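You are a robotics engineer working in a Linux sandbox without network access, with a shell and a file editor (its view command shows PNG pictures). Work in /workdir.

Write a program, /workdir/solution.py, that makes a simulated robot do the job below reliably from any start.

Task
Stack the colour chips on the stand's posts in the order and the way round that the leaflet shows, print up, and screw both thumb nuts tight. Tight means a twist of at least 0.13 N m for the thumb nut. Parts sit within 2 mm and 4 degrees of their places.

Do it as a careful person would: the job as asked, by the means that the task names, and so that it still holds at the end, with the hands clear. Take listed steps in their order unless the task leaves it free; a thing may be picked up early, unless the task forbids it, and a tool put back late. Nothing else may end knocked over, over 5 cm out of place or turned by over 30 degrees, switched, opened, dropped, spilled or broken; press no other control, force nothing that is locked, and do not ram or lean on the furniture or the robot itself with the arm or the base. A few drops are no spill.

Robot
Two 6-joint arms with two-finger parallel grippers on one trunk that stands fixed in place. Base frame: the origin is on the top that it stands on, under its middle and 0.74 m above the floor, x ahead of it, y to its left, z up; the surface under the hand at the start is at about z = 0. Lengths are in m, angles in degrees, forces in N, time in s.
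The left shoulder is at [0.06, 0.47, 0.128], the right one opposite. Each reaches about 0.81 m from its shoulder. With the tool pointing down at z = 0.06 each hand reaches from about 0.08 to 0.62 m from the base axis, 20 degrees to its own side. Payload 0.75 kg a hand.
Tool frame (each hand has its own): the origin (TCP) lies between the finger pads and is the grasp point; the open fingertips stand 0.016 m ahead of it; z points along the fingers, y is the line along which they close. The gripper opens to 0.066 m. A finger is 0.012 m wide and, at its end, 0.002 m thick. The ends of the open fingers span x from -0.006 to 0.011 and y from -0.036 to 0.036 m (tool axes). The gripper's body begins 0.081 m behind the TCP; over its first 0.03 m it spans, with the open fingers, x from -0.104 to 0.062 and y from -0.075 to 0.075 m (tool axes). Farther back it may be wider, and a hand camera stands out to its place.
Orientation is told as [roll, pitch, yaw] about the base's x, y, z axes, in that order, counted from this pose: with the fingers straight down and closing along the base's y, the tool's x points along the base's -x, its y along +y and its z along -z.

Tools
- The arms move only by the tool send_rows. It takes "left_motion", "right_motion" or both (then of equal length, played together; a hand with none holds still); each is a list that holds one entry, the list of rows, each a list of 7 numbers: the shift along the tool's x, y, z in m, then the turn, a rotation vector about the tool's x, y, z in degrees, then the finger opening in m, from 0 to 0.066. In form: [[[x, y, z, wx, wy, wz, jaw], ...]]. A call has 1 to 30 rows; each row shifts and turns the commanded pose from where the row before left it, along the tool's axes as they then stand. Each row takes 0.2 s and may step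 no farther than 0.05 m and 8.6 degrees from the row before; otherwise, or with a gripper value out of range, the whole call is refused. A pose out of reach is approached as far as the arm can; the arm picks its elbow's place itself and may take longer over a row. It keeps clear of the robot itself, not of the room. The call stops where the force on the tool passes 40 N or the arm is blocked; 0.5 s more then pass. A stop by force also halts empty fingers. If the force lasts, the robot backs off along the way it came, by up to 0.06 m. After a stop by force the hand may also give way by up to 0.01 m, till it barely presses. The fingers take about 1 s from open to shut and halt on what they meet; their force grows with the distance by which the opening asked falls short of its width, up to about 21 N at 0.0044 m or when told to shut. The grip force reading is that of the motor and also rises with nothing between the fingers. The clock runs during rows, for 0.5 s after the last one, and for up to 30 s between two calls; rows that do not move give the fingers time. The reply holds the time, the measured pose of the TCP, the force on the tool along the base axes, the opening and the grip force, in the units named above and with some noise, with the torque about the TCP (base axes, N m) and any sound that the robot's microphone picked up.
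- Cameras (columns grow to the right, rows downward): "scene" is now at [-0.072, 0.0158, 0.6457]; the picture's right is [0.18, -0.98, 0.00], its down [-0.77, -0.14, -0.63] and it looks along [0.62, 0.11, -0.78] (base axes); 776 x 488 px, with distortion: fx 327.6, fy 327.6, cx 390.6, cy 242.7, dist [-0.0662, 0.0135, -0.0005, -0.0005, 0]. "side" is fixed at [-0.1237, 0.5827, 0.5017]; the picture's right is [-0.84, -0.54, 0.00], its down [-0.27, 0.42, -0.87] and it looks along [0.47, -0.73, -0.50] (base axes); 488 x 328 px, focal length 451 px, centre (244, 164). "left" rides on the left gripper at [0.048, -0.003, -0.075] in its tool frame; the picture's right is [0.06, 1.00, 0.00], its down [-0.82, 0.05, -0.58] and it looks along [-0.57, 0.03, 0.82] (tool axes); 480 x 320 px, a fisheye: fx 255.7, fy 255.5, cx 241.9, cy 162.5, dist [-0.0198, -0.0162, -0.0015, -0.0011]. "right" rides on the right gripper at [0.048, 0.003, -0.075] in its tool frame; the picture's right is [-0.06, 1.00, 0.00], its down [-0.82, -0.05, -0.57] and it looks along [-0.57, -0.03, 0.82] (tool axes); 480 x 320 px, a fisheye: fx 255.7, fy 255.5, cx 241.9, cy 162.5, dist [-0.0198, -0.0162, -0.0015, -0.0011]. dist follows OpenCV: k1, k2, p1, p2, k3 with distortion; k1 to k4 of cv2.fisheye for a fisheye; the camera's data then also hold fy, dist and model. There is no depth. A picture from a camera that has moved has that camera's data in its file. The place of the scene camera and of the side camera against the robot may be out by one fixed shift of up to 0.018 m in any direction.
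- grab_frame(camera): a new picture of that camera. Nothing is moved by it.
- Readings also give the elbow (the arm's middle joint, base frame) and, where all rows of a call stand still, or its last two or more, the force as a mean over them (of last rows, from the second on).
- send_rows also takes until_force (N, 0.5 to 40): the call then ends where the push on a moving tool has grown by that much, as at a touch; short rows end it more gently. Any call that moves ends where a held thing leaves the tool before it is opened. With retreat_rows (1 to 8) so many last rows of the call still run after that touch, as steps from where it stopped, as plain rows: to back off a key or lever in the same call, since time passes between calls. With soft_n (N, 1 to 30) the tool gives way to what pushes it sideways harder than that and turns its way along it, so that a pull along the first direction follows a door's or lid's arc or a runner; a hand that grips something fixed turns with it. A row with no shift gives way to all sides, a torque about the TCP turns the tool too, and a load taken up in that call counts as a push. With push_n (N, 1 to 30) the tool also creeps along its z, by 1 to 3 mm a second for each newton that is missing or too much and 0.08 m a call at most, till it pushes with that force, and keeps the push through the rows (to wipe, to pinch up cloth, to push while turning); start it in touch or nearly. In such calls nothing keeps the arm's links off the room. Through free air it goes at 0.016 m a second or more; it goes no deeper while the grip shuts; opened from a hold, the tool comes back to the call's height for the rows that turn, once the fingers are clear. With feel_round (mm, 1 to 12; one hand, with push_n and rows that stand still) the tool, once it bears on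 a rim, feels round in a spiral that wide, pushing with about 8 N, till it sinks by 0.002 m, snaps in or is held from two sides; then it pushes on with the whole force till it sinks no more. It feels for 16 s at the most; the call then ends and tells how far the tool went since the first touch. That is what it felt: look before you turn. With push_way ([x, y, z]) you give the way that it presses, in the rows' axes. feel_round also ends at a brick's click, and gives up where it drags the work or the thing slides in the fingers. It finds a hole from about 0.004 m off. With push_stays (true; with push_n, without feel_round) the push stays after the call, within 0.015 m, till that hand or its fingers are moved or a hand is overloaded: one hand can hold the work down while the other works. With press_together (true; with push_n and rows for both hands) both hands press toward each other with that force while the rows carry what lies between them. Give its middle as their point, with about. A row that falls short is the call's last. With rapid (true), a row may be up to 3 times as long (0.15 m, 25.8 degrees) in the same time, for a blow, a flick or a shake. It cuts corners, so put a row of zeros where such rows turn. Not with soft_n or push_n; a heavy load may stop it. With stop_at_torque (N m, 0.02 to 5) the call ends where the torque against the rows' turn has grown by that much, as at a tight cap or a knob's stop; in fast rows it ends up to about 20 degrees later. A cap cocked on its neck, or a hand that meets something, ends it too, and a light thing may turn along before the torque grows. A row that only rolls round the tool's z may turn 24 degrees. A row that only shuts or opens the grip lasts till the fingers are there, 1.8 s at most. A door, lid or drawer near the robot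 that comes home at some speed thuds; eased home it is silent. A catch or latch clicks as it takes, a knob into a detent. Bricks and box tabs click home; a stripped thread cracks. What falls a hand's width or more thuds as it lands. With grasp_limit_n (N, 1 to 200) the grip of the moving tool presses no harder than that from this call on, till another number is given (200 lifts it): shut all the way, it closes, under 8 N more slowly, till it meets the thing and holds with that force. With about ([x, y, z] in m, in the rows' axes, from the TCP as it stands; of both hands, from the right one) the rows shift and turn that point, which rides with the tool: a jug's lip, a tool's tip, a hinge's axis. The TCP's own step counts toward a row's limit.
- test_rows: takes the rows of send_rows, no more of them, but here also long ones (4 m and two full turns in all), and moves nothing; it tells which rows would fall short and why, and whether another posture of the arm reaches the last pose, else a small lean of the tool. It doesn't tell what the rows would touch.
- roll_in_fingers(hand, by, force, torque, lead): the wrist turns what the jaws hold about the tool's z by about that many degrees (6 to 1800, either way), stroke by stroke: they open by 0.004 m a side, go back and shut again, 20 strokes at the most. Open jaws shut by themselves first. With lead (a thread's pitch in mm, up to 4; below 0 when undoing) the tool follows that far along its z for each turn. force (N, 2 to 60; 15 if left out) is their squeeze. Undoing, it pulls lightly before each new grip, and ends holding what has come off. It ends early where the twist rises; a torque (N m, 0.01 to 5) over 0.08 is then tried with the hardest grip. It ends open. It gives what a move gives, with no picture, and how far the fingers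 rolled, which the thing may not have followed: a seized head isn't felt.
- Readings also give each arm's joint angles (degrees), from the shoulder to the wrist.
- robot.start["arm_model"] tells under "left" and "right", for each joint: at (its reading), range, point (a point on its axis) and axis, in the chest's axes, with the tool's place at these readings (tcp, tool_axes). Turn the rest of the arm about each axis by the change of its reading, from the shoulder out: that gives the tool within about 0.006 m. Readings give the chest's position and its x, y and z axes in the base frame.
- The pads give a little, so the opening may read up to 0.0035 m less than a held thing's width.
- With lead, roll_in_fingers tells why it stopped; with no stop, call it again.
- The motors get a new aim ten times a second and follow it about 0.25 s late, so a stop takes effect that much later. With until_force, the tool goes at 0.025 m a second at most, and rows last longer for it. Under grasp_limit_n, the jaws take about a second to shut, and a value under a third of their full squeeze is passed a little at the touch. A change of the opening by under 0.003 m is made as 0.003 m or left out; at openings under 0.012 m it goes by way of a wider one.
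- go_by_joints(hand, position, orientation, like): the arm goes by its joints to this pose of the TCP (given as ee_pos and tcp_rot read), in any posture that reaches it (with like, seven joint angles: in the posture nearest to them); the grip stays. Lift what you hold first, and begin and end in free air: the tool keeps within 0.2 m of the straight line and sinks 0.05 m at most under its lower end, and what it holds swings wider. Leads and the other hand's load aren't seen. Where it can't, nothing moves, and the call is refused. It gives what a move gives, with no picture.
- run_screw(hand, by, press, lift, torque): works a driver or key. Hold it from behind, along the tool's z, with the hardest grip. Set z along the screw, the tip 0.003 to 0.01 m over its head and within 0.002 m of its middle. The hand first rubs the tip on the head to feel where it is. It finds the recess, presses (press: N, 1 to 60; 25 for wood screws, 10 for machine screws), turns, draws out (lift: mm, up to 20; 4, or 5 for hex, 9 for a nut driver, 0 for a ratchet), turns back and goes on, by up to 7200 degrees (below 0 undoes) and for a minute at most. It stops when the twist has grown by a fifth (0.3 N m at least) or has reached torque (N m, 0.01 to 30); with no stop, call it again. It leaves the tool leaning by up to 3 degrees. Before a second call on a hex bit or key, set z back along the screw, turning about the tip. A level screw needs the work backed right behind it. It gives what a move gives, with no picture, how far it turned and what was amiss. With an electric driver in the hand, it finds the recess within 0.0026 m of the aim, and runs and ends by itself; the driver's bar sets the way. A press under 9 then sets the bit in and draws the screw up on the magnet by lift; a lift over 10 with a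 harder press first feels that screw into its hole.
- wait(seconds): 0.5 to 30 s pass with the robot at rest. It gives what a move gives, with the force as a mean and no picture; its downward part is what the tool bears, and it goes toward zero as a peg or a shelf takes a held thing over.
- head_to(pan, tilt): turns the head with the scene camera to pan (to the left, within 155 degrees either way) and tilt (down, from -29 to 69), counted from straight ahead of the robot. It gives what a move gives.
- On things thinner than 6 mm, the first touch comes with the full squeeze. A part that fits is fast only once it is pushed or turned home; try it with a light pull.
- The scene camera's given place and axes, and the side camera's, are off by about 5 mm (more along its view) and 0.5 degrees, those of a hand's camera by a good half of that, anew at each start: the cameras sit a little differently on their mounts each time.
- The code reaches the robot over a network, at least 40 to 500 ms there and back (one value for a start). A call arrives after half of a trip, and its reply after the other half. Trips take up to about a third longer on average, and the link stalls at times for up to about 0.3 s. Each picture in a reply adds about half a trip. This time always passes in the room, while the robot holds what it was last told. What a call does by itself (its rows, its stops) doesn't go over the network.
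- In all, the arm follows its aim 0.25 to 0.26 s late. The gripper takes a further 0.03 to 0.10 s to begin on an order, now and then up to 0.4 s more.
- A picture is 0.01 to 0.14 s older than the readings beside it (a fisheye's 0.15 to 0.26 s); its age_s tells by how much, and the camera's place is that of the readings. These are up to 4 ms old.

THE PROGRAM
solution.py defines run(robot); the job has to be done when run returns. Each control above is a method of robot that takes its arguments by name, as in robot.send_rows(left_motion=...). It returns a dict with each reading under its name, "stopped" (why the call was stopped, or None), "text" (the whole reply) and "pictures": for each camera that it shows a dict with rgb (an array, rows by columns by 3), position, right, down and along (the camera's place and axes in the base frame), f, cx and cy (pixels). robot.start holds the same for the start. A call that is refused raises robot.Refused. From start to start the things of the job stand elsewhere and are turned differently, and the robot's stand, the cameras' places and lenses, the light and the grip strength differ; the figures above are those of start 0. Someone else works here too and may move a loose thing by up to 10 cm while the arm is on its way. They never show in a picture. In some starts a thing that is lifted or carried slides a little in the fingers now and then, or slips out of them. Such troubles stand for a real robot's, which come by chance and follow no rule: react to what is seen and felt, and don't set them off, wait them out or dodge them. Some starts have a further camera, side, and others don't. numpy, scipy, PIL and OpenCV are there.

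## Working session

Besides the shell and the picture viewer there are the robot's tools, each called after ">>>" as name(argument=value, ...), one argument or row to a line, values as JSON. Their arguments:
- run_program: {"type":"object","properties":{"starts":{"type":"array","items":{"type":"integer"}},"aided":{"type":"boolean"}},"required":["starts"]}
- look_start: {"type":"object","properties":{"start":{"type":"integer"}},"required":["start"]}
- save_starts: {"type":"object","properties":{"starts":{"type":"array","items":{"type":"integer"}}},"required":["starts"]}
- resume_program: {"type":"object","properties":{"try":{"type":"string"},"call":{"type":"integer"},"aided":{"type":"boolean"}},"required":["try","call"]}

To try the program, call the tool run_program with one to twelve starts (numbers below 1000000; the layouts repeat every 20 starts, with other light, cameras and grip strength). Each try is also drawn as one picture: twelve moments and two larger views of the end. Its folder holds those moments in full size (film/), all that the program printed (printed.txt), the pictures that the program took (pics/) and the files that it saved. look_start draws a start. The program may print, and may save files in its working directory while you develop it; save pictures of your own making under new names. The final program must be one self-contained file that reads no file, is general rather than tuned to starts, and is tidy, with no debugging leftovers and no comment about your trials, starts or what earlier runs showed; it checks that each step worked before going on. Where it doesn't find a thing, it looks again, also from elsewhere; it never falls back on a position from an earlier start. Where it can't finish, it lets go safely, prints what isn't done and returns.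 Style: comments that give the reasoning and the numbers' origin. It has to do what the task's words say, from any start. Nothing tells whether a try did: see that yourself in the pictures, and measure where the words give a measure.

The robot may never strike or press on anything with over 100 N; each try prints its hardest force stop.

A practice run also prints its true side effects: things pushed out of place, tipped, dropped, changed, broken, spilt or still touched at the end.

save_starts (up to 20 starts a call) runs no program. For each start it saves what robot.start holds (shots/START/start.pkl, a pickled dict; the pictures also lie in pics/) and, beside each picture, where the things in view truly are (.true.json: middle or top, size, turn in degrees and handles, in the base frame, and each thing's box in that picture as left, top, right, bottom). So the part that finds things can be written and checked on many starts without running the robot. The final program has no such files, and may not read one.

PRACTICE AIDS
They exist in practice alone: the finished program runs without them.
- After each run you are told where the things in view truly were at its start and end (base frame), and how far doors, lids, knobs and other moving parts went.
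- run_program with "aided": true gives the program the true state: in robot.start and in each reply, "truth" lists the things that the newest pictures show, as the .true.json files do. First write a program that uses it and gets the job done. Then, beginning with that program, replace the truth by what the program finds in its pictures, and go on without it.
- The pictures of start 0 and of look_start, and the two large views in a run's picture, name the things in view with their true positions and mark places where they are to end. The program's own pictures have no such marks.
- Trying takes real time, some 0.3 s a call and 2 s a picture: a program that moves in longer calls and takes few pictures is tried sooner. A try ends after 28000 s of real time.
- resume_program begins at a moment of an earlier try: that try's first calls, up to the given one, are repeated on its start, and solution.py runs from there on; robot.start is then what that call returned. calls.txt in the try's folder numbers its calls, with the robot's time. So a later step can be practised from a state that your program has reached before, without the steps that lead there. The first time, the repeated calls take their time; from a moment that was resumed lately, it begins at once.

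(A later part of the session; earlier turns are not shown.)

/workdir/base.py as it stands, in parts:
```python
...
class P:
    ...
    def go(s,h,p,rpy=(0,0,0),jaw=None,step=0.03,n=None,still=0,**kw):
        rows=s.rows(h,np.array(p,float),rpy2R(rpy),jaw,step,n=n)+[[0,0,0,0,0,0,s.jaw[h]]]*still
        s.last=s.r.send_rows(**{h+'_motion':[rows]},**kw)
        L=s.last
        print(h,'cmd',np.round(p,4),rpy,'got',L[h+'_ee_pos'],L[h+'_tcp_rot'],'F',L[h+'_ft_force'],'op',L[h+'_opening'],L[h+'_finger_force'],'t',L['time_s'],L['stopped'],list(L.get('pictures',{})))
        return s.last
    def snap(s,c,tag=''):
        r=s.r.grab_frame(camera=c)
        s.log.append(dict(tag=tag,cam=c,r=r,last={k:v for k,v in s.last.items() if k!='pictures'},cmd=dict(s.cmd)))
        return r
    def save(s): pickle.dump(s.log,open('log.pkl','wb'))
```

```bash
cd /workdir; ls runs/002_start0 runs/002_start0/pics; head -c 2500 runs/002_start0/printed.txt; head -20 runs/002_start0/calls.txt
```

```text
runs/002_start0:
calls.txt
film
film.png
log.pkl
pics
printed.txt
solution.py

runs/002_start0/pics:
000_left.json
000_left.png
000_right.json
000_right.png
000_scene.json
000_scene.png
000_side.json
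000_side.png
005_scene.json
005_scene.png
007_scene.json
007_scene.png
009_right.json
009_right.png
012_right.json
012_right.png
014_right.json
014_right.png
016_right.json
016_right.png
020_right.json
020_right.png
022_right.json
022_right.png
024_right.json
024_right.png
027_right.json
027_right.png
029_right.json
029_right.png
032_right.json
032_right.png
034_right.json
034_right.png
037_right.json
037_right.png
038_side.json
038_side.png
040_right.json
040_right.png
042_right.json
042_right.png
045_right.json
045_right.png
047_right.json
047_right.png
048_scene.json
048_scene.png
left cmd [0.25 0.36 0.25] (0, 0, 0) got [0.2529, 0.3594, 0.2496] [-0.5, -0.3, 0.1] F [4.5, -2.7, 2.8] op 0.0661 0.1 t 2.1 None []
time_s: 2.1
left_ee_pos: [0.2529, 0.3594, 0.2496]
left_tcp_rot: [-0.5, -0.3, 0.1]
left_ft_force: [4.5, -2.7, 2.8]
left_moment: [0.0, -0.23, 0.0]
left_opening: 0.0661
left_finger_force: 0.1
left_joint angles: [29.6, -26.1, 0.0, 111.2, 0.3, 94.4, 29.7]
left_elbow: [-0.0079, 0.5088, 0.4241]
right_ee_pos: [0.2857, -0.0444, 0.2413]
right_tcp_rot: [-0.9, 0.5, 0.2]
right_ft_force: [-0.2, 0.2, 0.9]
right_moment: [-0.09, 0.13, 0.01]
right_opening: 0.0661
right_finger_force: 0.1
right_joint angles: [62.1, 28.6, 0.0, 46.4, 0.0, 106.1, 61.9]
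right_elbow: [0.152, -0.2969, 0.363]
left joints allow a turn about the tool's z of: [200.0, -140.0]
chest position: [0.0001, 0.0003, 0.128]
chest axes: [[1.0, 0.0, 0.0], [0.0, 1.0, 0.0], [0.0, 0.0, 1.0]]
head pan, tilt: [10.2, 51.2]
['stopped', 'text', 'time_s', 'left_ee_pos', 'left_tcp_rot', 'left_ft_force', 'left_moment', 'left_opening', 'left_finger_force', 'left_joint angles', 'left_elbow', 'right_ee_pos', 'right_tcp_rot', 'right_ft_force', 'right_moment', 'right_opening', 'right_finger_force', 'right_joint angles', 'right_elbow', "left joints allow a turn about the tool's z of", 'chest position', 'chest axes', 'head pan, tilt', 'truth', 'pictures']
right cmd [ 0.25 -0.4   0.25] (0, 0, 0) got [0.2514, -0.3993, 0.2488] [0.8, 0.0, 0.1] F [6.0, 3.2, 2.7] op 0.0661 0.0 t 5.3 None []
taken
['stopped', 'text', 'taken', 'truth', 'pictures']
right cmd [ 0.5  -0.12  0.2 ] (0, -35, 0) got [0.4971, -0.1233, 0.1988] [0.3, -34.2, -0.3] F [-8.9, -10.1, -3.8] op 0.0661 0.0 t 12.4 None []
right cmd [ 0.5  -0.12  0.1 ] (0, -35, 0) got [0.4996, -0.1198, 0.1073] [1.0, -35.0, -0.9] F [1.7, 1.3, 5.1] op 0.0661 0.0 t 14.3 None []
right cmd [0.5 0.  0.2] (0, -35, 0) got [0.4997, -0.0127, 0.1951] [0.7, -35.1, -0.6] F [-3.7, -6.5, -0.5] op 0.0661 0.0 t 16.6 None []
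right cmd [0.5 0.  0.1] (0, -35, 0) got [0.4982, -0.0133, 0.0871] [-0.4, -34.2, 0.0] F [0.4, 1.7, 0.7] op 0.0661 0.1 t 18.6 None []
right cmd [ 0.45  -0.055  0.16 ] (0, -10, 0) got [0.449, -0.068, 0.1343] [-1.1, -8.9, 0.0] F [-0.7, 0.5, -5.4] op 0.0661 0.1 t 20.5 None []
right cmd [ 0.34  -0.055  0.18 ] (0, 0, 0) got [0.3418, -0.0648, 0.1633] [-0.3, 0.1, 0.1] F [9.9, 13.4, 2.6] op 0.0661 0.0 t 22.1 None []
right cmd [ 0.34  -0.055  0.14 ] (0, 0, 0) got [0.34, -0.0662, 0.1301] [-0.1, 0.2, 0.1] F [6.0, 8.0, 2.8] op 0.0661 0.1 t 23.5 None []
right cmd [ 0.34  -0.051 2.1 s send_rows
2 5.3 s send_rows
3 6.7 s head_to
4 7.0 s grab_frame
5 8.5 s head_to
6 8.8 s grab_frame
7 12.4 s send_rows
8 12.6 s grab_frame
9 14.3 s send_rows
10 14.5 s grab_frame
11 16.6 s send_rows
12 16.9 s grab_frame
13 18.6 s send_rows
14 18.8 s grab_frame
15 20.5 s send_rows
16 22.1 s send_rows
17 22.3 s grab_frame
18 23.5 s send_rows
19 23.8 s grab_frame
20 25.0 s send_rows
```

```bash
cd /workdir; cat > mont.py <<'EOF'
import cv2,numpy as np,sys,glob
def mont(ims,out,cols=3,scale=1,labels=None):
    ims=[cv2.resize(i,None,fx=scale,fy=scale,interpolation=cv2.INTER_CUBIC if scale>=1 else cv2.INTER_AREA) for i in ims]
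    H=max(i.shape[0] for i in ims);W=max(i.shape[1] for i in ims)
    rows=-(-len(ims)//cols); M=np.zeros((rows*H,cols*W,3),np.uint8)
    for k,i in enumerate(ims):
        if labels: cv2.putText(i,str(labels[k]),(3,14),0,0.45,(0,255,255),1)
        M[k//cols*H:k//cols*H+i.shape[0],k%cols*W:k%cols*W+i.shape[1]]=i
    cv2.imwrite(out,M)
if __name__=='__main__':
    out,cols,scale=sys.argv[1],int(sys.argv[2]),float(sys.argv[3])
    mont([cv2.imread(f) for f in sys.argv[4:]],out,cols,scale,[f.split('/')[-1][:-4] for f in sys.argv[4:]])
EOF
cd runs/002_start0/pics; python3 -c "
import cv2
i=cv2.imread('005_scene.png')[140:320,270:490]
cv2.imwrite('/workdir/v/a.png',cv2.resize(i,None,fx=5,fy=5,interpolation=cv2.INTER_CUBIC))"
python3 /workdir/mont.py /workdir/v/b.png 2 1.7 009_right.png 012_right.png 014_right.png 016_right.png
python3 /workdir/mont.py /workdir/v/c.png 2 1.7 020_right.png 022_right.png 024_right.png 027_right.png 029_right.png 032_right.png
python3 /workdir/mont.py /workdir/v/d.png 2 1.7 034_right.png 037_right.png 040_right.png 042_right.png 045_right.png 047_right.png
```

```text
(no output)
```

View /workdir/v/a.png

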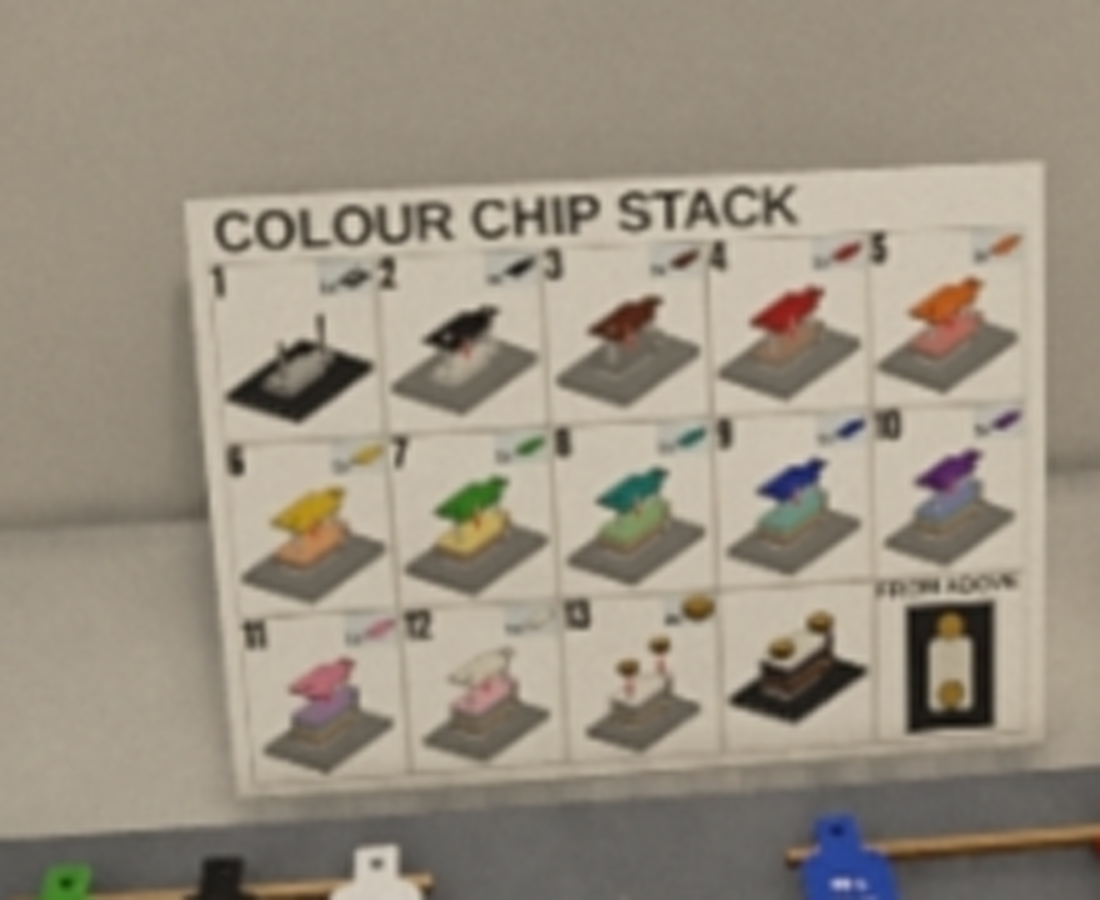

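View /workdir/v/b.png

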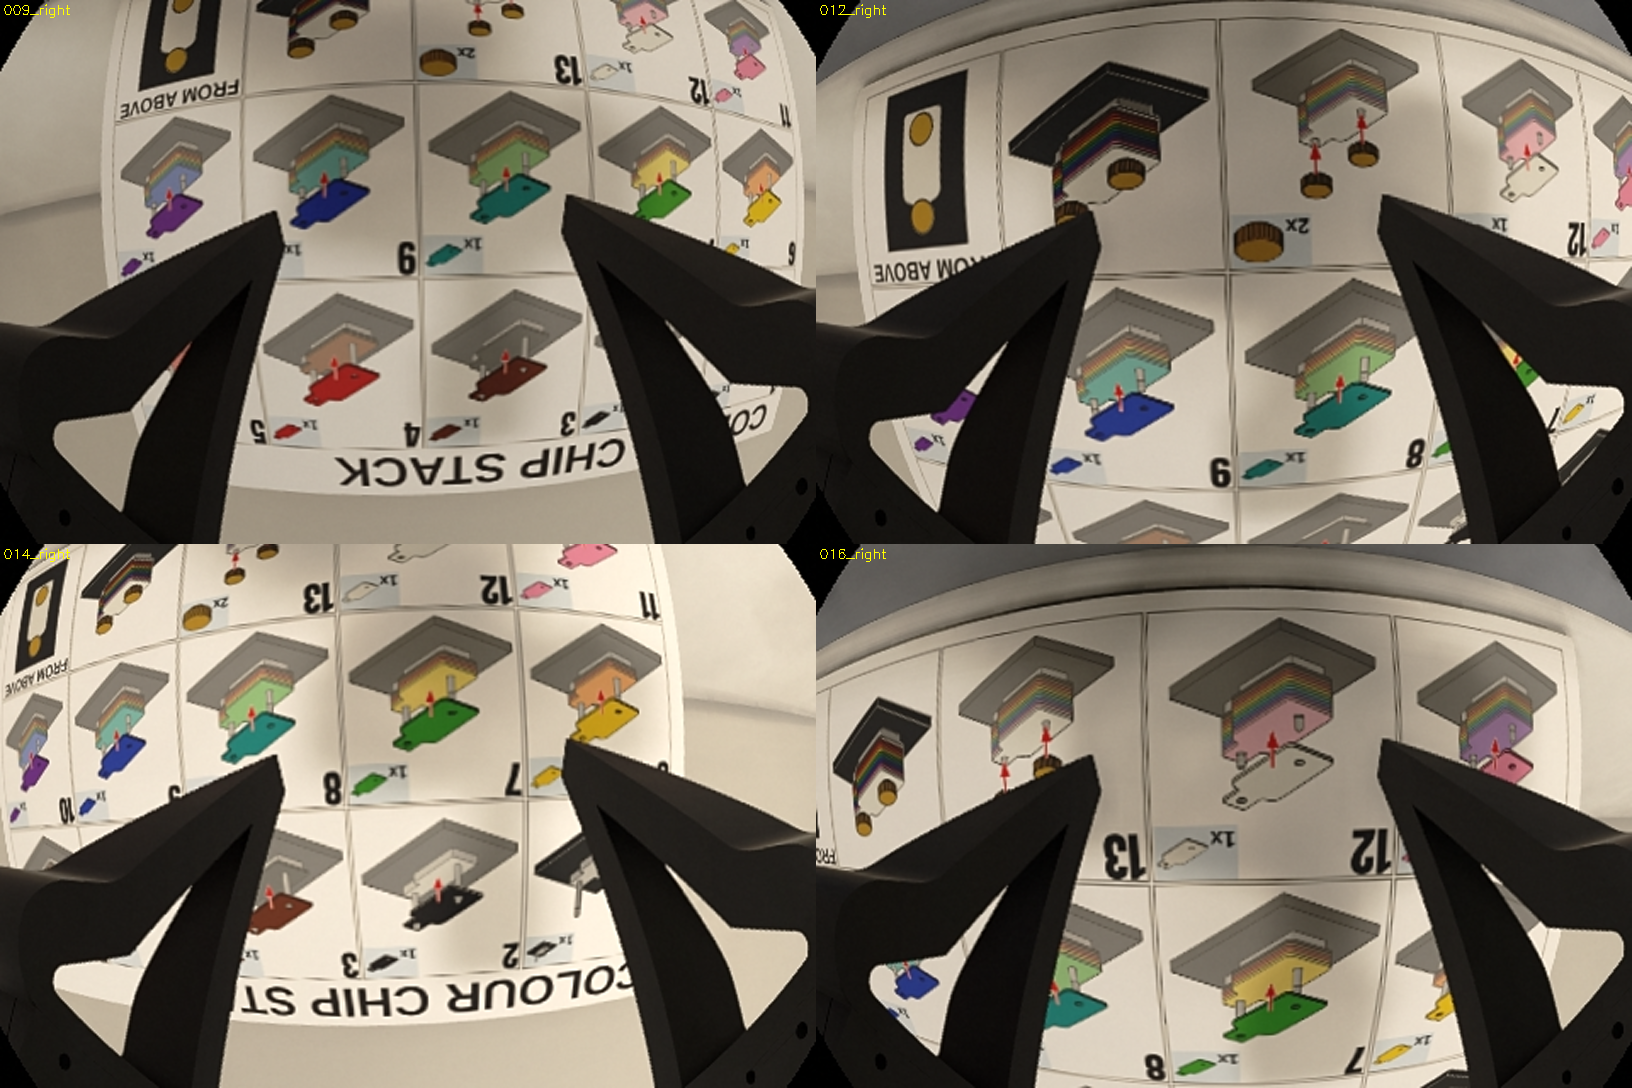

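View /workdir/v/c.png

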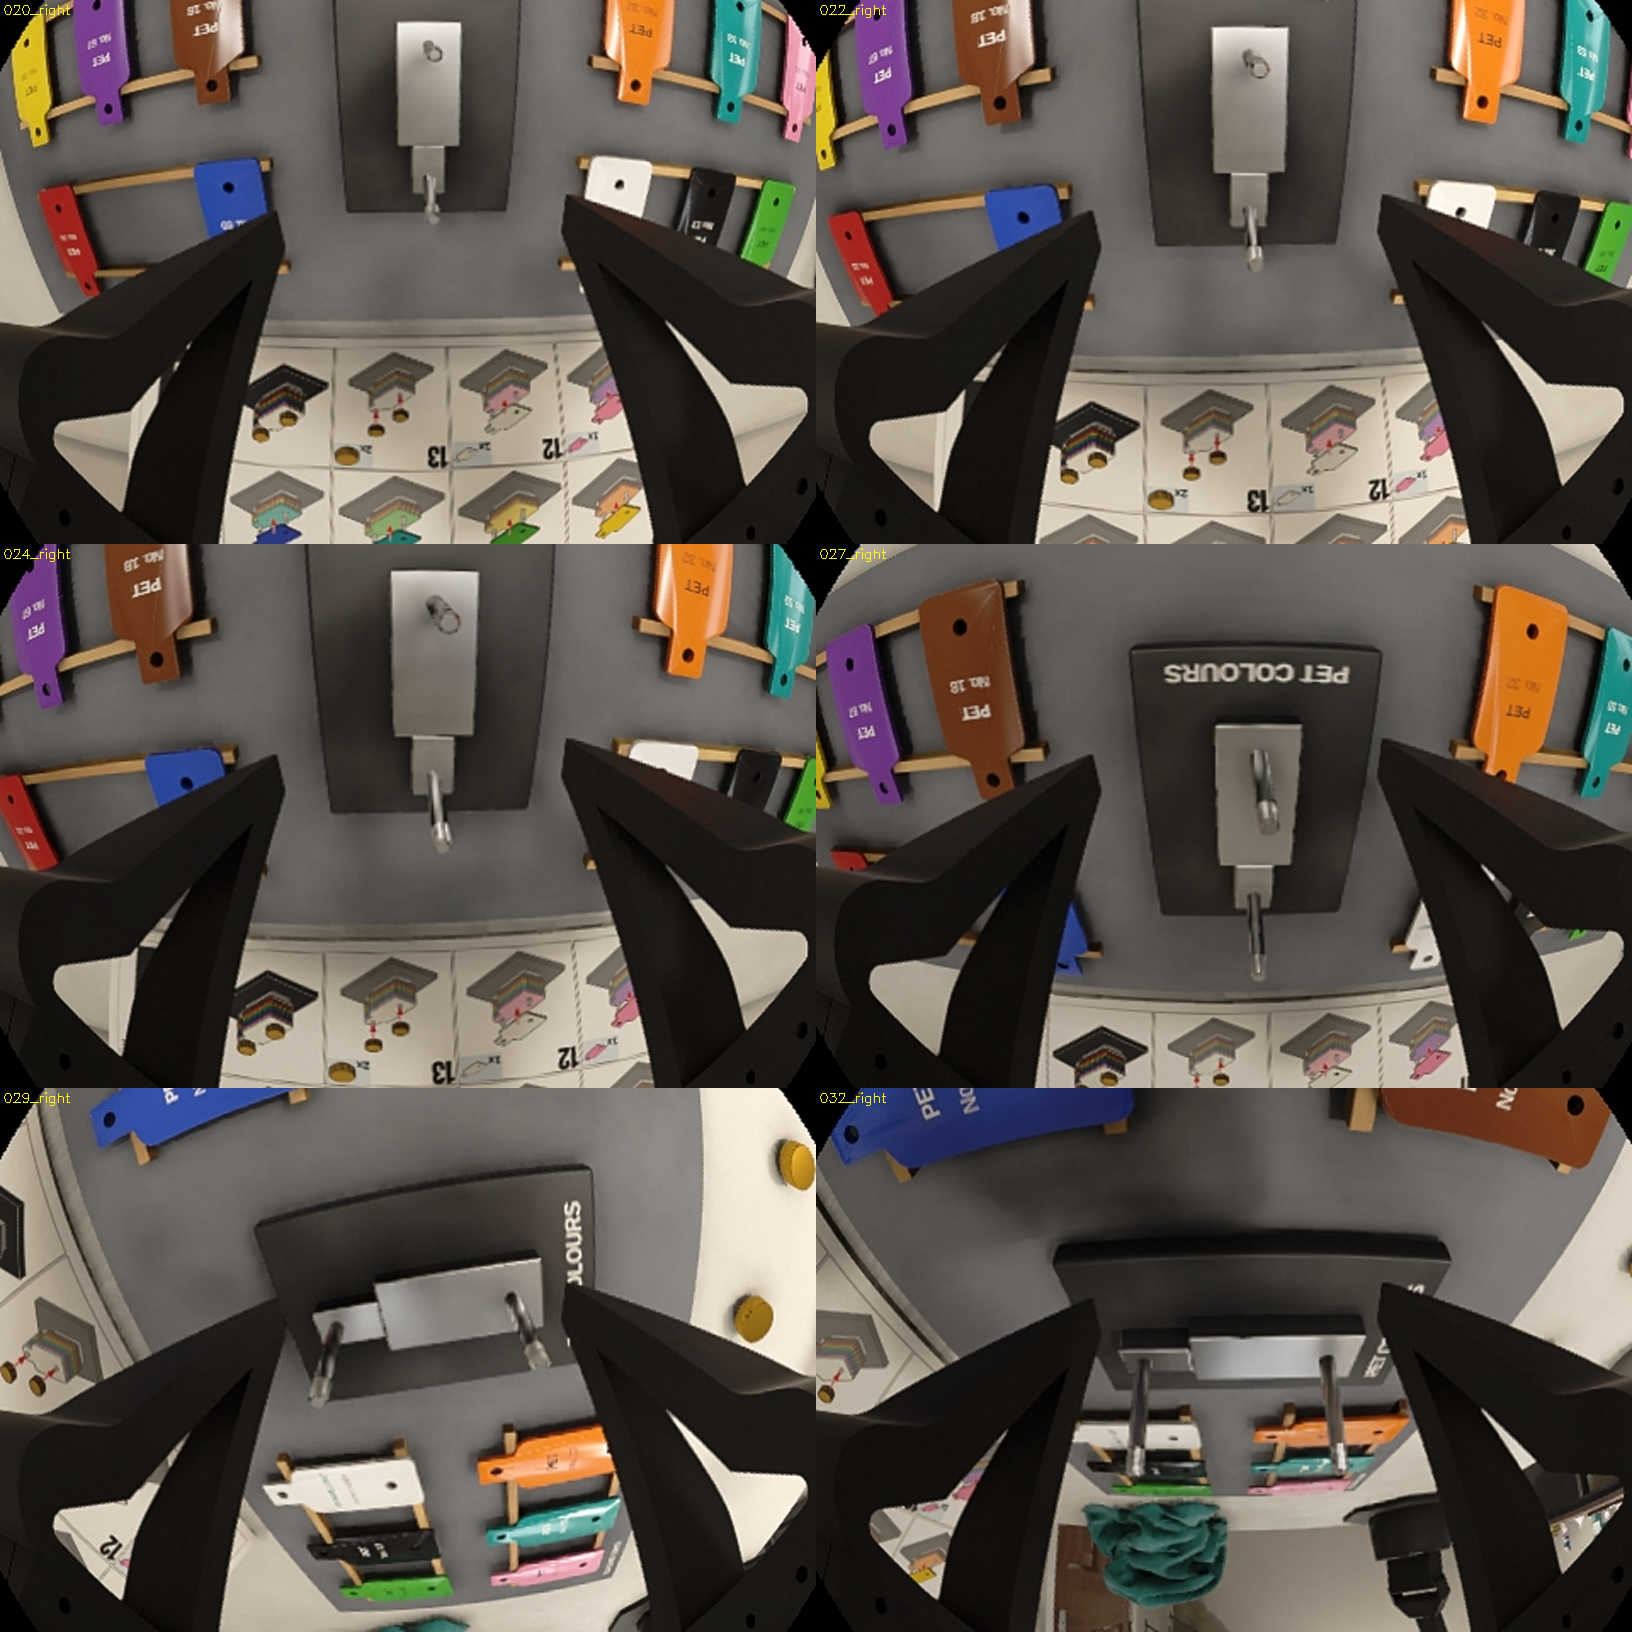

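View /workdir/v/d.png

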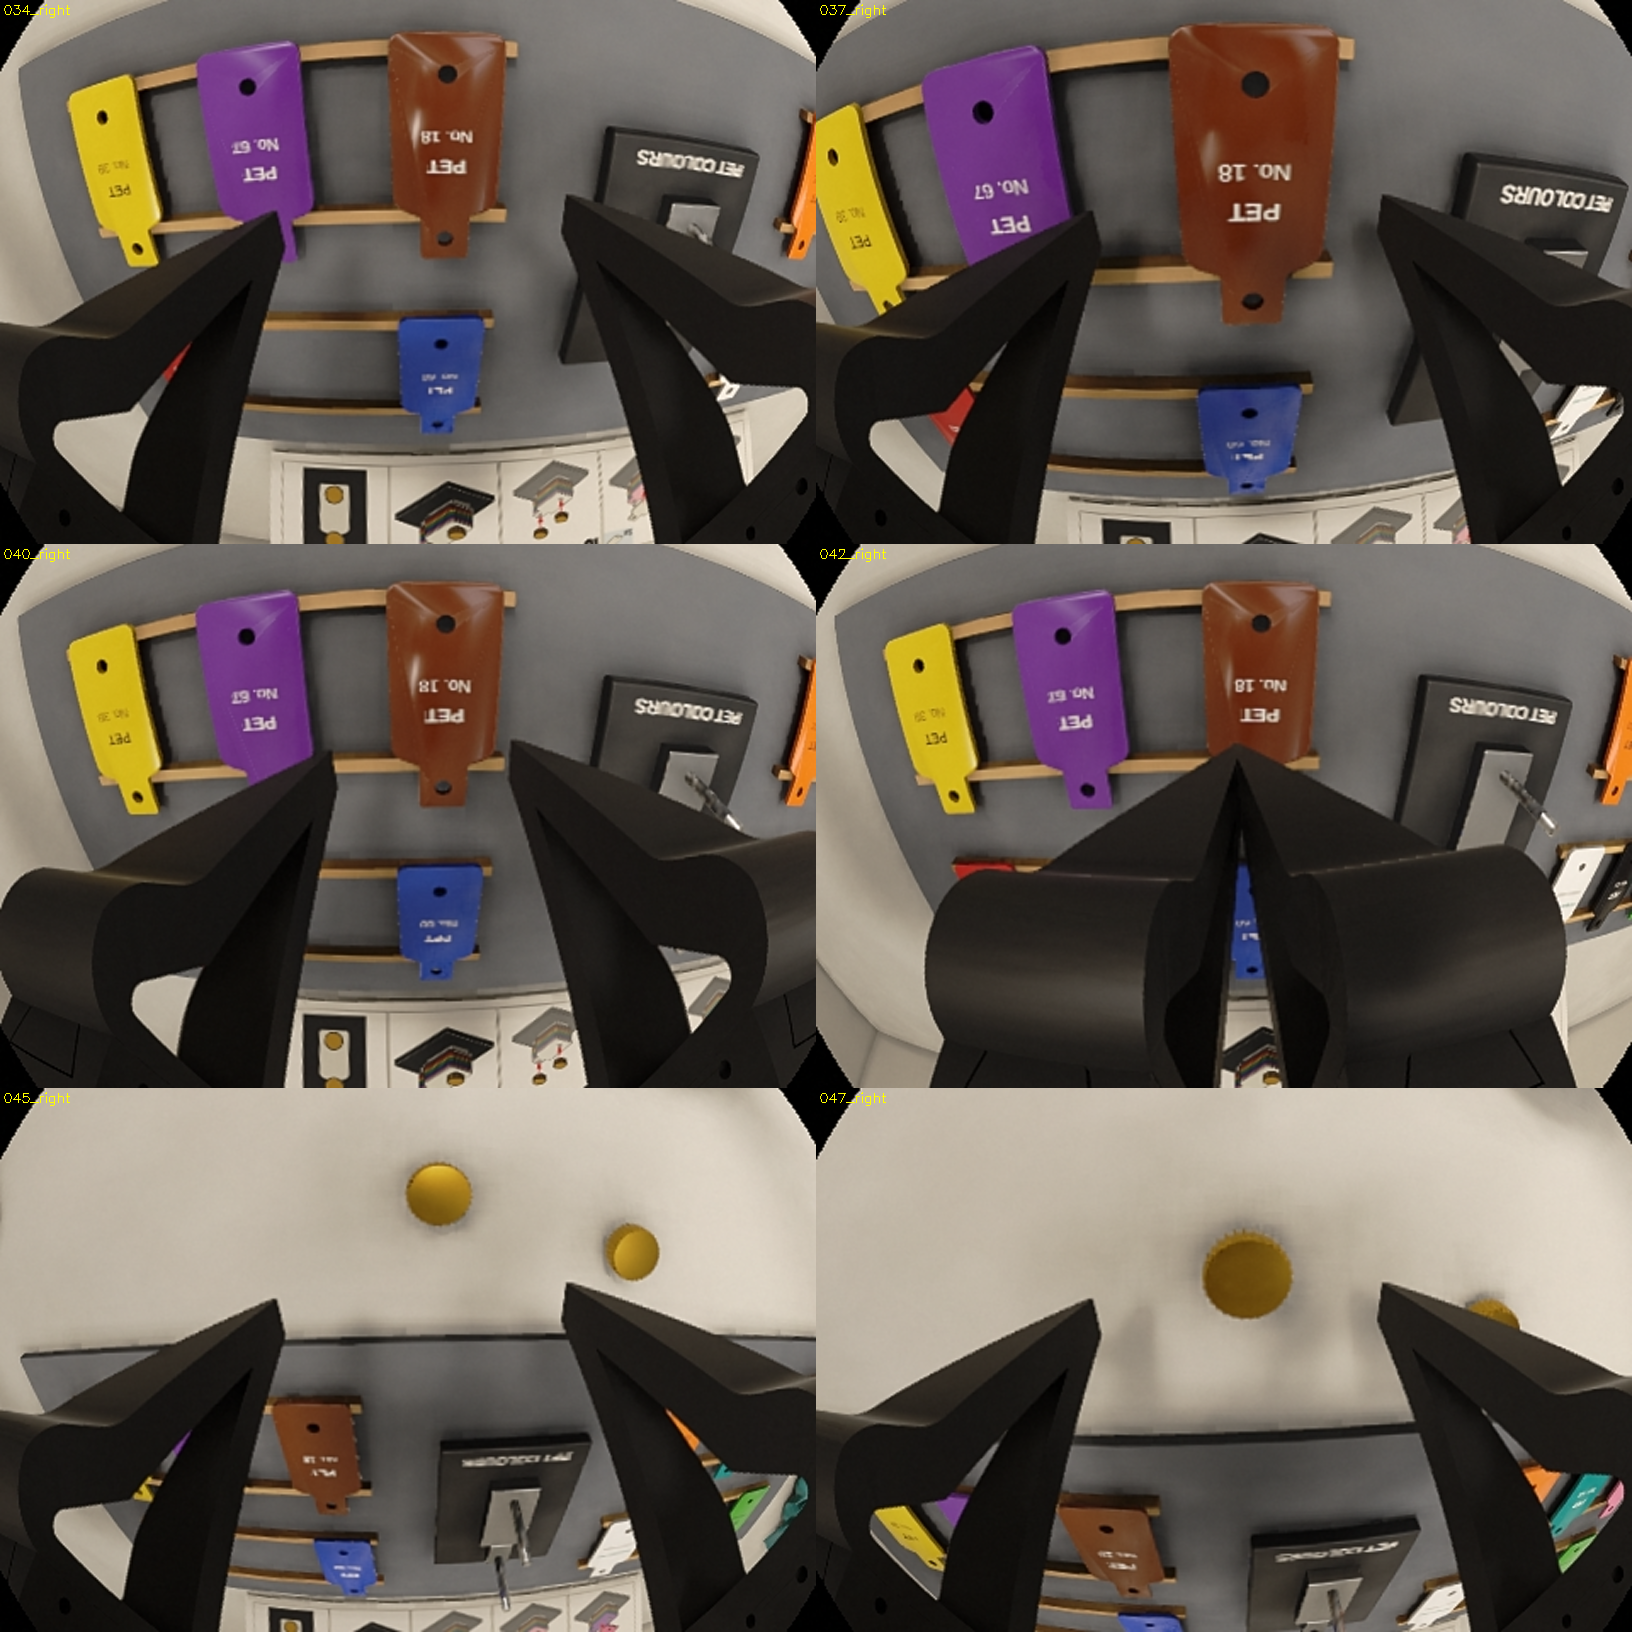

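```bash
cd /workdir
python3 -c "
import pickle
L=pickle.load(open('runs/002_start0/log.pkl','rb'))
for k in (3,4,5): print(L[k]['last']['text']);print()
print(L[8]['r']['truth'][:2] if isinstance(L[8]['r']['truth'],list) else L[8]['r']['truth'])
print(L[8]['r']['taken'])
import cv2,numpy as np
from mont import mont
a=cv2.imread('runs/002_start0/pics/032_right.png')[125:245,170:330]
b=cv2.imread('runs/002_start0/pics/029_right.png')[85:205,170:330]
c=cv2.imread('runs/002_start0/pics/024_right.png')[0:120,170:330]
d=cv2.imread('runs/002_start0/pics/027_right.png')[140:260,170:330]
mont([a,b,c,d],'v/a.png',2,5)
"
```

```text
time_s: 14.3
left_ee_pos: [0.2515, 0.36, 0.2491]
left_tcp_rot: [-0.5, -0.1, 0.1]
left_ft_force: [1.9, -2.2, 0.5]
left_moment: [-0.01, -0.13, 0.0]
left_opening: 0.0661
left_finger_force: 0.1
left_joint angles: [29.5, -26.2, 0.0, 111.4, 0.4, 94.6, 29.7]
left_elbow: [-0.009, 0.509, 0.423]
right_ee_pos: [0.4996, -0.1198, 0.1073]
right_tcp_rot: [1.0, -35.0, -0.9]
right_ft_force: [1.7, 1.3, 5.1]
right_moment: [-0.05, 0.18, -0.1]
right_opening: 0.0661
right_finger_force: 0.0
right_joint angles: [47.0, 27.7, 0.0, 80.8, -32.4, 50.5, 63.9]
right_elbow: [0.1909, -0.3291, 0.366]
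right joints allow a turn about the tool's z of: [110.0, -240.0]
chest position: [0.0001, 0.0003, 0.128]
chest axes: [[1.0, 0.0, 0.0], [0.0, 1.0, 0.0], [0.0, 0.0, 1.0]]
head pan, tilt: [-8.0, 58.0]

time_s: 16.6
left_ee_pos: [0.2515, 0.3603, 0.2493]
left_tcp_rot: [-0.5, -0.1, 0.1]
left_ft_force: [2.7, -1.6, -0.7]
left_moment: [0.01, -0.14, 0.0]
left_opening: 0.0661
left_finger_force: 0.1
left_joint angles: [29.5, -26.2, 0.0, 111.4, 0.4, 94.6, 29.6]
left_elbow: [-0.009, 0.509, 0.423]
right_ee_pos: [0.4997, -0.0127, 0.1951]
right_tcp_rot: [0.7, -35.1, -0.6]
right_ft_force: [-3.7, -6.5, -0.5]
right_moment: [0.12, -0.15, 0.08]
right_opening: 0.0661
right_finger_force: 0.0
right_joint angles: [54.5, 54.8, 0.0, 14.5, -27.7, 88.5, 50.1]
right_elbow: [0.222, -0.242, 0.2521]
right hand out of reach, approached as far as the arm can: row 6 (row 6: the arm is stretched; short by 0.016 m and 0.0 degrees)
right joints allow a turn about the tool's z of: [120.0, -220.0]
chest position: [0.0001, 0.0003, 0.128]
chest axes: [[1.0, 0.0, 0.0], [0.0, 1.0, 0.0], [0.0, 0.0, 1.0]]
head pan, tilt: [-8.0, 58.0]

time_s: 18.6
left_ee_pos: [0.2514, 0.3603, 0.2493]
left_tcp_rot: [-0.5, -0.1, 0.1]
left_ft_force: [2.4, -1.4, 0.9]
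left_moment: [0.04, -0.1, 0.0]
left_opening: 0.0661
left_finger_force: 0.1
left_joint angles: [29.5, -26.3, 0.0, 111.4, 0.4, 94.6, 29.6]
left_elbow: [-0.009, 0.509, 0.423]
right_ee_pos: [0.4982, -0.0133, 0.0871]
right_tcp_rot: [-0.4, -34.2, 0.0]
right_ft_force: [0.4, 1.7, 0.7]
right_moment: [-0.09, 0.16, -0.12]
right_opening: 0.0661
right_finger_force: 0.1
right_joint angles: [54.5, 48.5, 0.0, 47.3, -30.2, 66.4, 62.5]
right_elbow: [0.2132, -0.2552, 0.282]
right joints allow a turn about the tool's z of: [110.0, -230.0]
chest position: [0.0001, 0.0003, 0.128]
chest axes: [[1.0, 0.0, 0.0], [0.0, 1.0, 0.0], [0.0, 0.0, 1.0]]
head pan, tilt: [-8.0, 58.0]

[{'name': 'black chip', 'centre': [0.408, 0.131, 0.018], 'size': [0.042, 0.094, 0.003], 'yaw': -90.0, 'tilt': 0, 'foot_top_z': [0.016, 0.019]}, {'name': 'brown chip', 'centre': [0.28, -0.167, 0.018], 'size': [0.042, 0.094, 0.003], 'yaw': -90.0, 'tilt': 0, 'foot_top_z': [0.016, 0.019]}]
```

View /workdir/v/a.png

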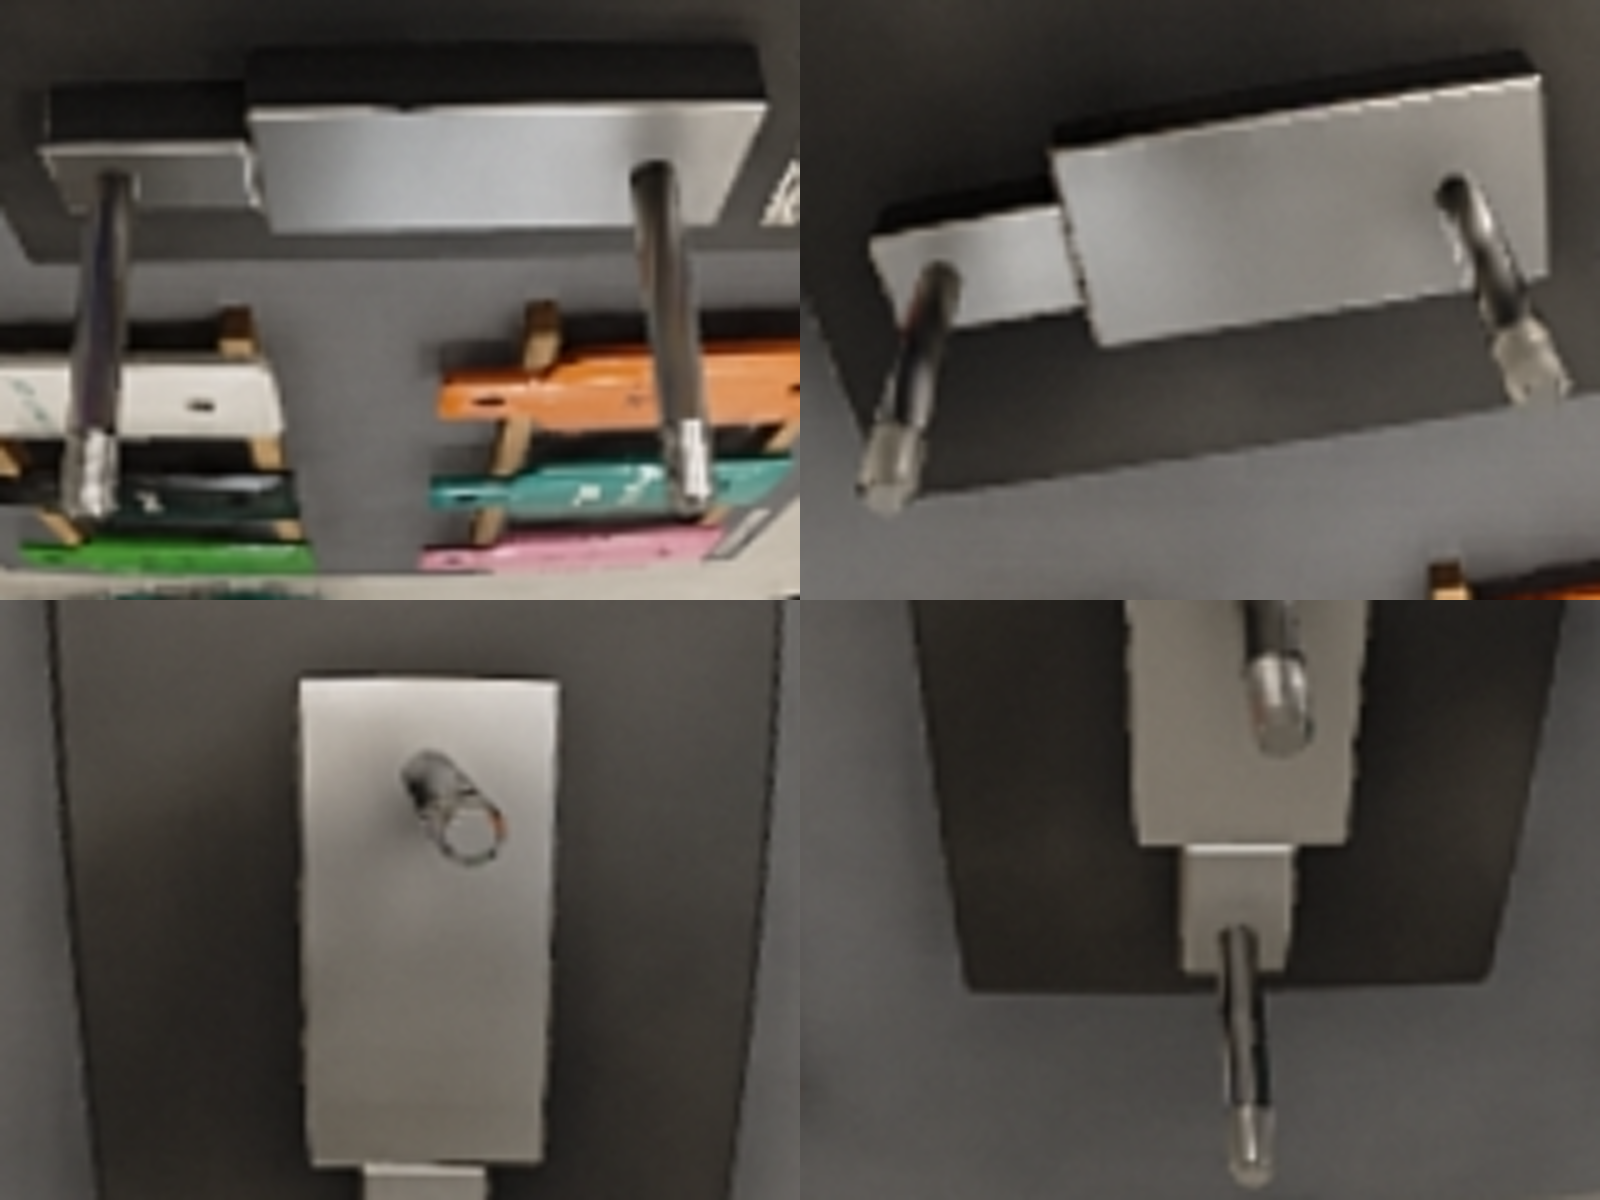

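```bash
cd /workdir; cat base.py > solution.py; cat >> solution.py <<'EOF'
def run(robot):
    p=P(robot); T=[]
    def rec(tag,h='right'):
        T.append(dict(tag=tag,h=h,cmd=p.cmd[h],last={k:v for k,v in p.last.items() if k not in('pictures','truth')}))
    p.go('left',[0.25,0.36,0.25])
    c=np.array([0.30,-0.055,0.135])
    p.go('right',c); rec('go'); p.snap('right','go')
    for w in (0.5,1,2,4,8,16,30):
        p.last=robot.wait(seconds=w); rec('wait'); print(w,p.last['right_ee_pos'],p.last['right_tcp_rot'],p.last['right_ft_force'])
    p.snap('right','wait')
    for ax in (2,0,1):
        for sg,n in ((-1,7),(1,14),(-1,7)):
            for k in range(n):
                c=c.copy(); c[ax]+=sg*0.002
                p.go('right',c); rec('s%d'%ax)
                if k%7==6 or k==3: p.snap('right','s%d'%ax)
        p.last=robot.wait(seconds=30); rec('wait')
    r=np.zeros(3)
    for ax in (0,1,2):
        for sg,n in ((-1,5),(1,10),(-1,5)):
            for k in range(n):
                r=r.copy(); r[ax]+=sg*0.4
                p.go('right',c,r); rec('r%d'%ax)
                if k%5==4: p.snap('right','r%d'%ax)
    rng=np.random.default_rng(0)
    for k in range(14):
        p.go('right',np.array([0.29,-0.08,0.15])+rng.uniform(-1,1,3)*[0.06,0.08,0.03],rng.uniform(-1,1,3)*[12,12,50]); rec('rand'); p.snap('right','rand')
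    p.go('right',[0.25,-0.40,0.25])
    for k in range(10):
        p.go('left',np.array([0.30,0.03,0.15])+rng.uniform(-1,1,3)*[0.06,0.1,0.03],rng.uniform(-1,1,3)*[12,12,50]); rec('rand','left'); p.snap('left','rand')
    p.save(); pickle.dump(T,open('T.pkl','wb'))
EOF
```

```text
(no output)
```

>>> run_program(
  starts=[0],
)

```text
start 0: the program ran to its end; ended at 373 s after 240 calls; force stops 0; side effects: none; picture: runs/003_start0/film.png
truly, at the start (base frame, m): black chip middle [0.408, 0.131, 0.018], turned -90.0 degrees; brown chip middle [0.28, -0.167, 0.018], turned -90.0 degrees; red chip middle [0.408, -0.315, 0.018], turned -90.0 degrees; orange chip middle [0.28, 0.057, 0.018], turned -90.0 degrees; yellow chip middle [0.28, -0.315, 0.018], turned -90.0 degrees; green chip middle [0.408, 0.205, 0.018], turned -90.0 degrees; teal chip middle [0.28, 0.131, 0.018], turned -90.0 degrees; blue chip middle [0.408, -0.167, 0.018], turned -90.0 degrees; purple chip middle [0.28, -0.241, 0.018], turned -90.0 degrees; pink chip middle [0.28, 0.205, 0.018], turned -90.0 degrees; cover chip middle [0.408, 0.057, 0.018], turned -90.0 degrees; thumb nut middle [0.156, -0.011, 0.007], turned -42.0 degrees; thumb nut middle [0.133, -0.103, 0.007], turned -28.0 degrees; chip stand middle [0.332, -0.055, 0.041], turned -90.0 degrees; kit board middle [0.345, -0.055, 0.008], turned -90.0 degrees; teal t-shirt middle [0.447, 0.468, 0.044], its own corners (two of the hem, then the upper outer ends) [[0.353, 0.46, 0.004], [0.457, 0.487, 0.002], [0.366, 0.339, 0.012], [0.378, 0.528, 0.001]], the middle of its top edge [0.557, 0.436, 0.004], 12% lying open
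truly, at the end (base frame, m): black chip middle [0.408, 0.131, 0.018], turned -90.0 degrees; brown chip middle [0.28, -0.167, 0.018], turned -90.0 degrees; red chip middle [0.408, -0.315, 0.018], turned -90.0 degrees; orange chip middle [0.28, 0.057, 0.018], turned -90.0 degrees; yellow chip middle [0.28, -0.315, 0.018], turned -90.0 degrees; green chip middle [0.408, 0.205, 0.018], turned -90.0 degrees; teal chip middle [0.28, 0.131, 0.018], turned -90.0 degrees; blue chip middle [0.408, -0.167, 0.018], turned -90.0 degrees; purple chip middle [0.28, -0.241, 0.018], turned -90.0 degrees; pink chip middle [0.28, 0.205, 0.018], turned -90.0 degrees; cover chip middle [0.408, 0.057, 0.018], turned -90.0 degrees; thumb nut middle [0.156, -0.011, 0.007], turned -42.0 degrees; thumb nut middle [0.133, -0.103, 0.007], turned -28.0 degrees; chip stand middle [0.332, -0.055, 0.041], turned -90.0 degrees; kit board middle [0.345, -0.055, 0.008], turned -90.0 degrees; colour chip leaflet middle [0.6, -0.079, 0.133], turned -90.0 degrees
5 -0.1282  0.1254] [ 1.92797726 -4.83129281 17.1994878 ] got [0.2763, -0.1298, 0.1268] [2.1, -4.9, 17.1] F [-5.3, -7.9, -3.4] op 0.0661 0.1 t 338.4 None []
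right cmd [ 0.2539 -0.0093  0.1419] [-9.46811329  3.09859564 42.71545531] got [0.2514, -0.0105, 0.1432] [-9.3, 3.0, 42.8] F [-4.5, -14.0, -3.3] op 0.0661 0.0 t 340.4 None []
right cmd [ 0.2828 -0.0073  0.15  ] [-1.794513    2.88512285 49.50965052] got [0.2827, -0.0096, 0.1519] [-2.3, 2.9, 49.1] F [-5.5, -11.7, -2.1] op 0.0661 0.1 t 341.9 None []
right cmd [ 0.3439 -0.0864  0.1655] [-0.06185531  0.70349184 28.57857007] got [0.3456, -0.0845, 0.1596] [-0.5, 1.8, 28.9] F [9.2, 14.0, 2.1] op 0.0661 0.0 t 343.8 None []
right cmd [ 0.25 -0.4   0.25] (0, 0, 0) got [0.2513, -0.3989, 0.2496] [0.8, -0.1, 0.2] F [5.8, 2.5, 2.5] op 0.0661 0.1 t 347.2 None []
left cmd [0.2898 0.0769 0.1627] [10.36943248 -9.2416168  22.90151171] got [0.2886, 0.0785, 0.1633] [10.2, -9.4, 22.8] F [-4.7, 9.8, -3.1] op 0.0661 0.1 t 350.0 None []
left cmd [0.3513 0.1236 0.1209] [ 8.72736217 11.54868096 45.72101796] got [0.3538, 0.1235, 0.1256] [8.2, 11.2, 45.7] F [0.4, -0.7, 2.5] op 0.0661 0.0 t 352.1 None []
left cmd [0.2579 0.1245 0.1734] [  7.73697186  -0.48028983 -26.76270804] got [0.2595, 0.1231, 0.1685] [8.2, 0.1, -26.4] F [4.8, -9.6, 0.7] op 0.0661 0.2 t 355.4 None []
left cmd [0.3362 0.1147 0.136 ] [ 0.93442578 -1.3739321  43.1017316 ] got [0.3357, 0.1168, 0.1373] [1.2, -1.7, 42.7] F [-6.1, 7.2, -1.9] op 0.0661 0.1 t 358.6 None []
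left cmd [0.2449 0.0764 0.1569] [-11.31923124   5.26127455 -48.40082705] got [0.2465, 0.0786, 0.1511] [-10.7, 5.6, -47.9] F [-1.7, 2.9, -3.5] op 0.0661 0.0 t 362.5 None []
left cmd [0.331  0.0326 0.1757] [-10.41402008   8.19161471 -43.33099912] got [0.3322, 0.0337, 0.1761] [-9.9, 8.2, -43.5] F [-9.2, 12.9, -4.6] op 0.0661 0.1 t 364.5 None []
left cmd [0.2813 0.0161 0.178 ] [  1.49356421  -5.78724976 -25.83242859] got [0.282, 0.0144, 0.1684] [2.2, -4.8, -26.4] F [7.0, -15.8, 2.4] op 0.0661 0.1 t 366.4 None []
left cmd [ 0.3466 -0.0248  0.1275] [-5.08006183  2.06695356  5.40905022] got [0.348, -0.0233, 0.1277] [-4.5, 1.5, 5.2] F [-9.8, 15.5, -4.4] op 0.0661 0.0 t 368.4 None []
left cmd [0.3372 0.0421 0.1373] [-2.09048778  7.6349033  12.65064624] got [0.3397, 0.0418, 0.1275] [-1.1, 7.6, 12.5] F [9.8, -13.7, 1.7] op 0.0661 0.0 t 370.1 None []
left cmd [0.3551 0.0039 0.1532] [  2.25418084   8.358989   -35.45264618] got [0.3513, 0.015, 0.1445] [1.7, 8.1, -21.5] F [0.1, -0.1, -0.3] op 0.0661 0.0 t 372.4 None []
```

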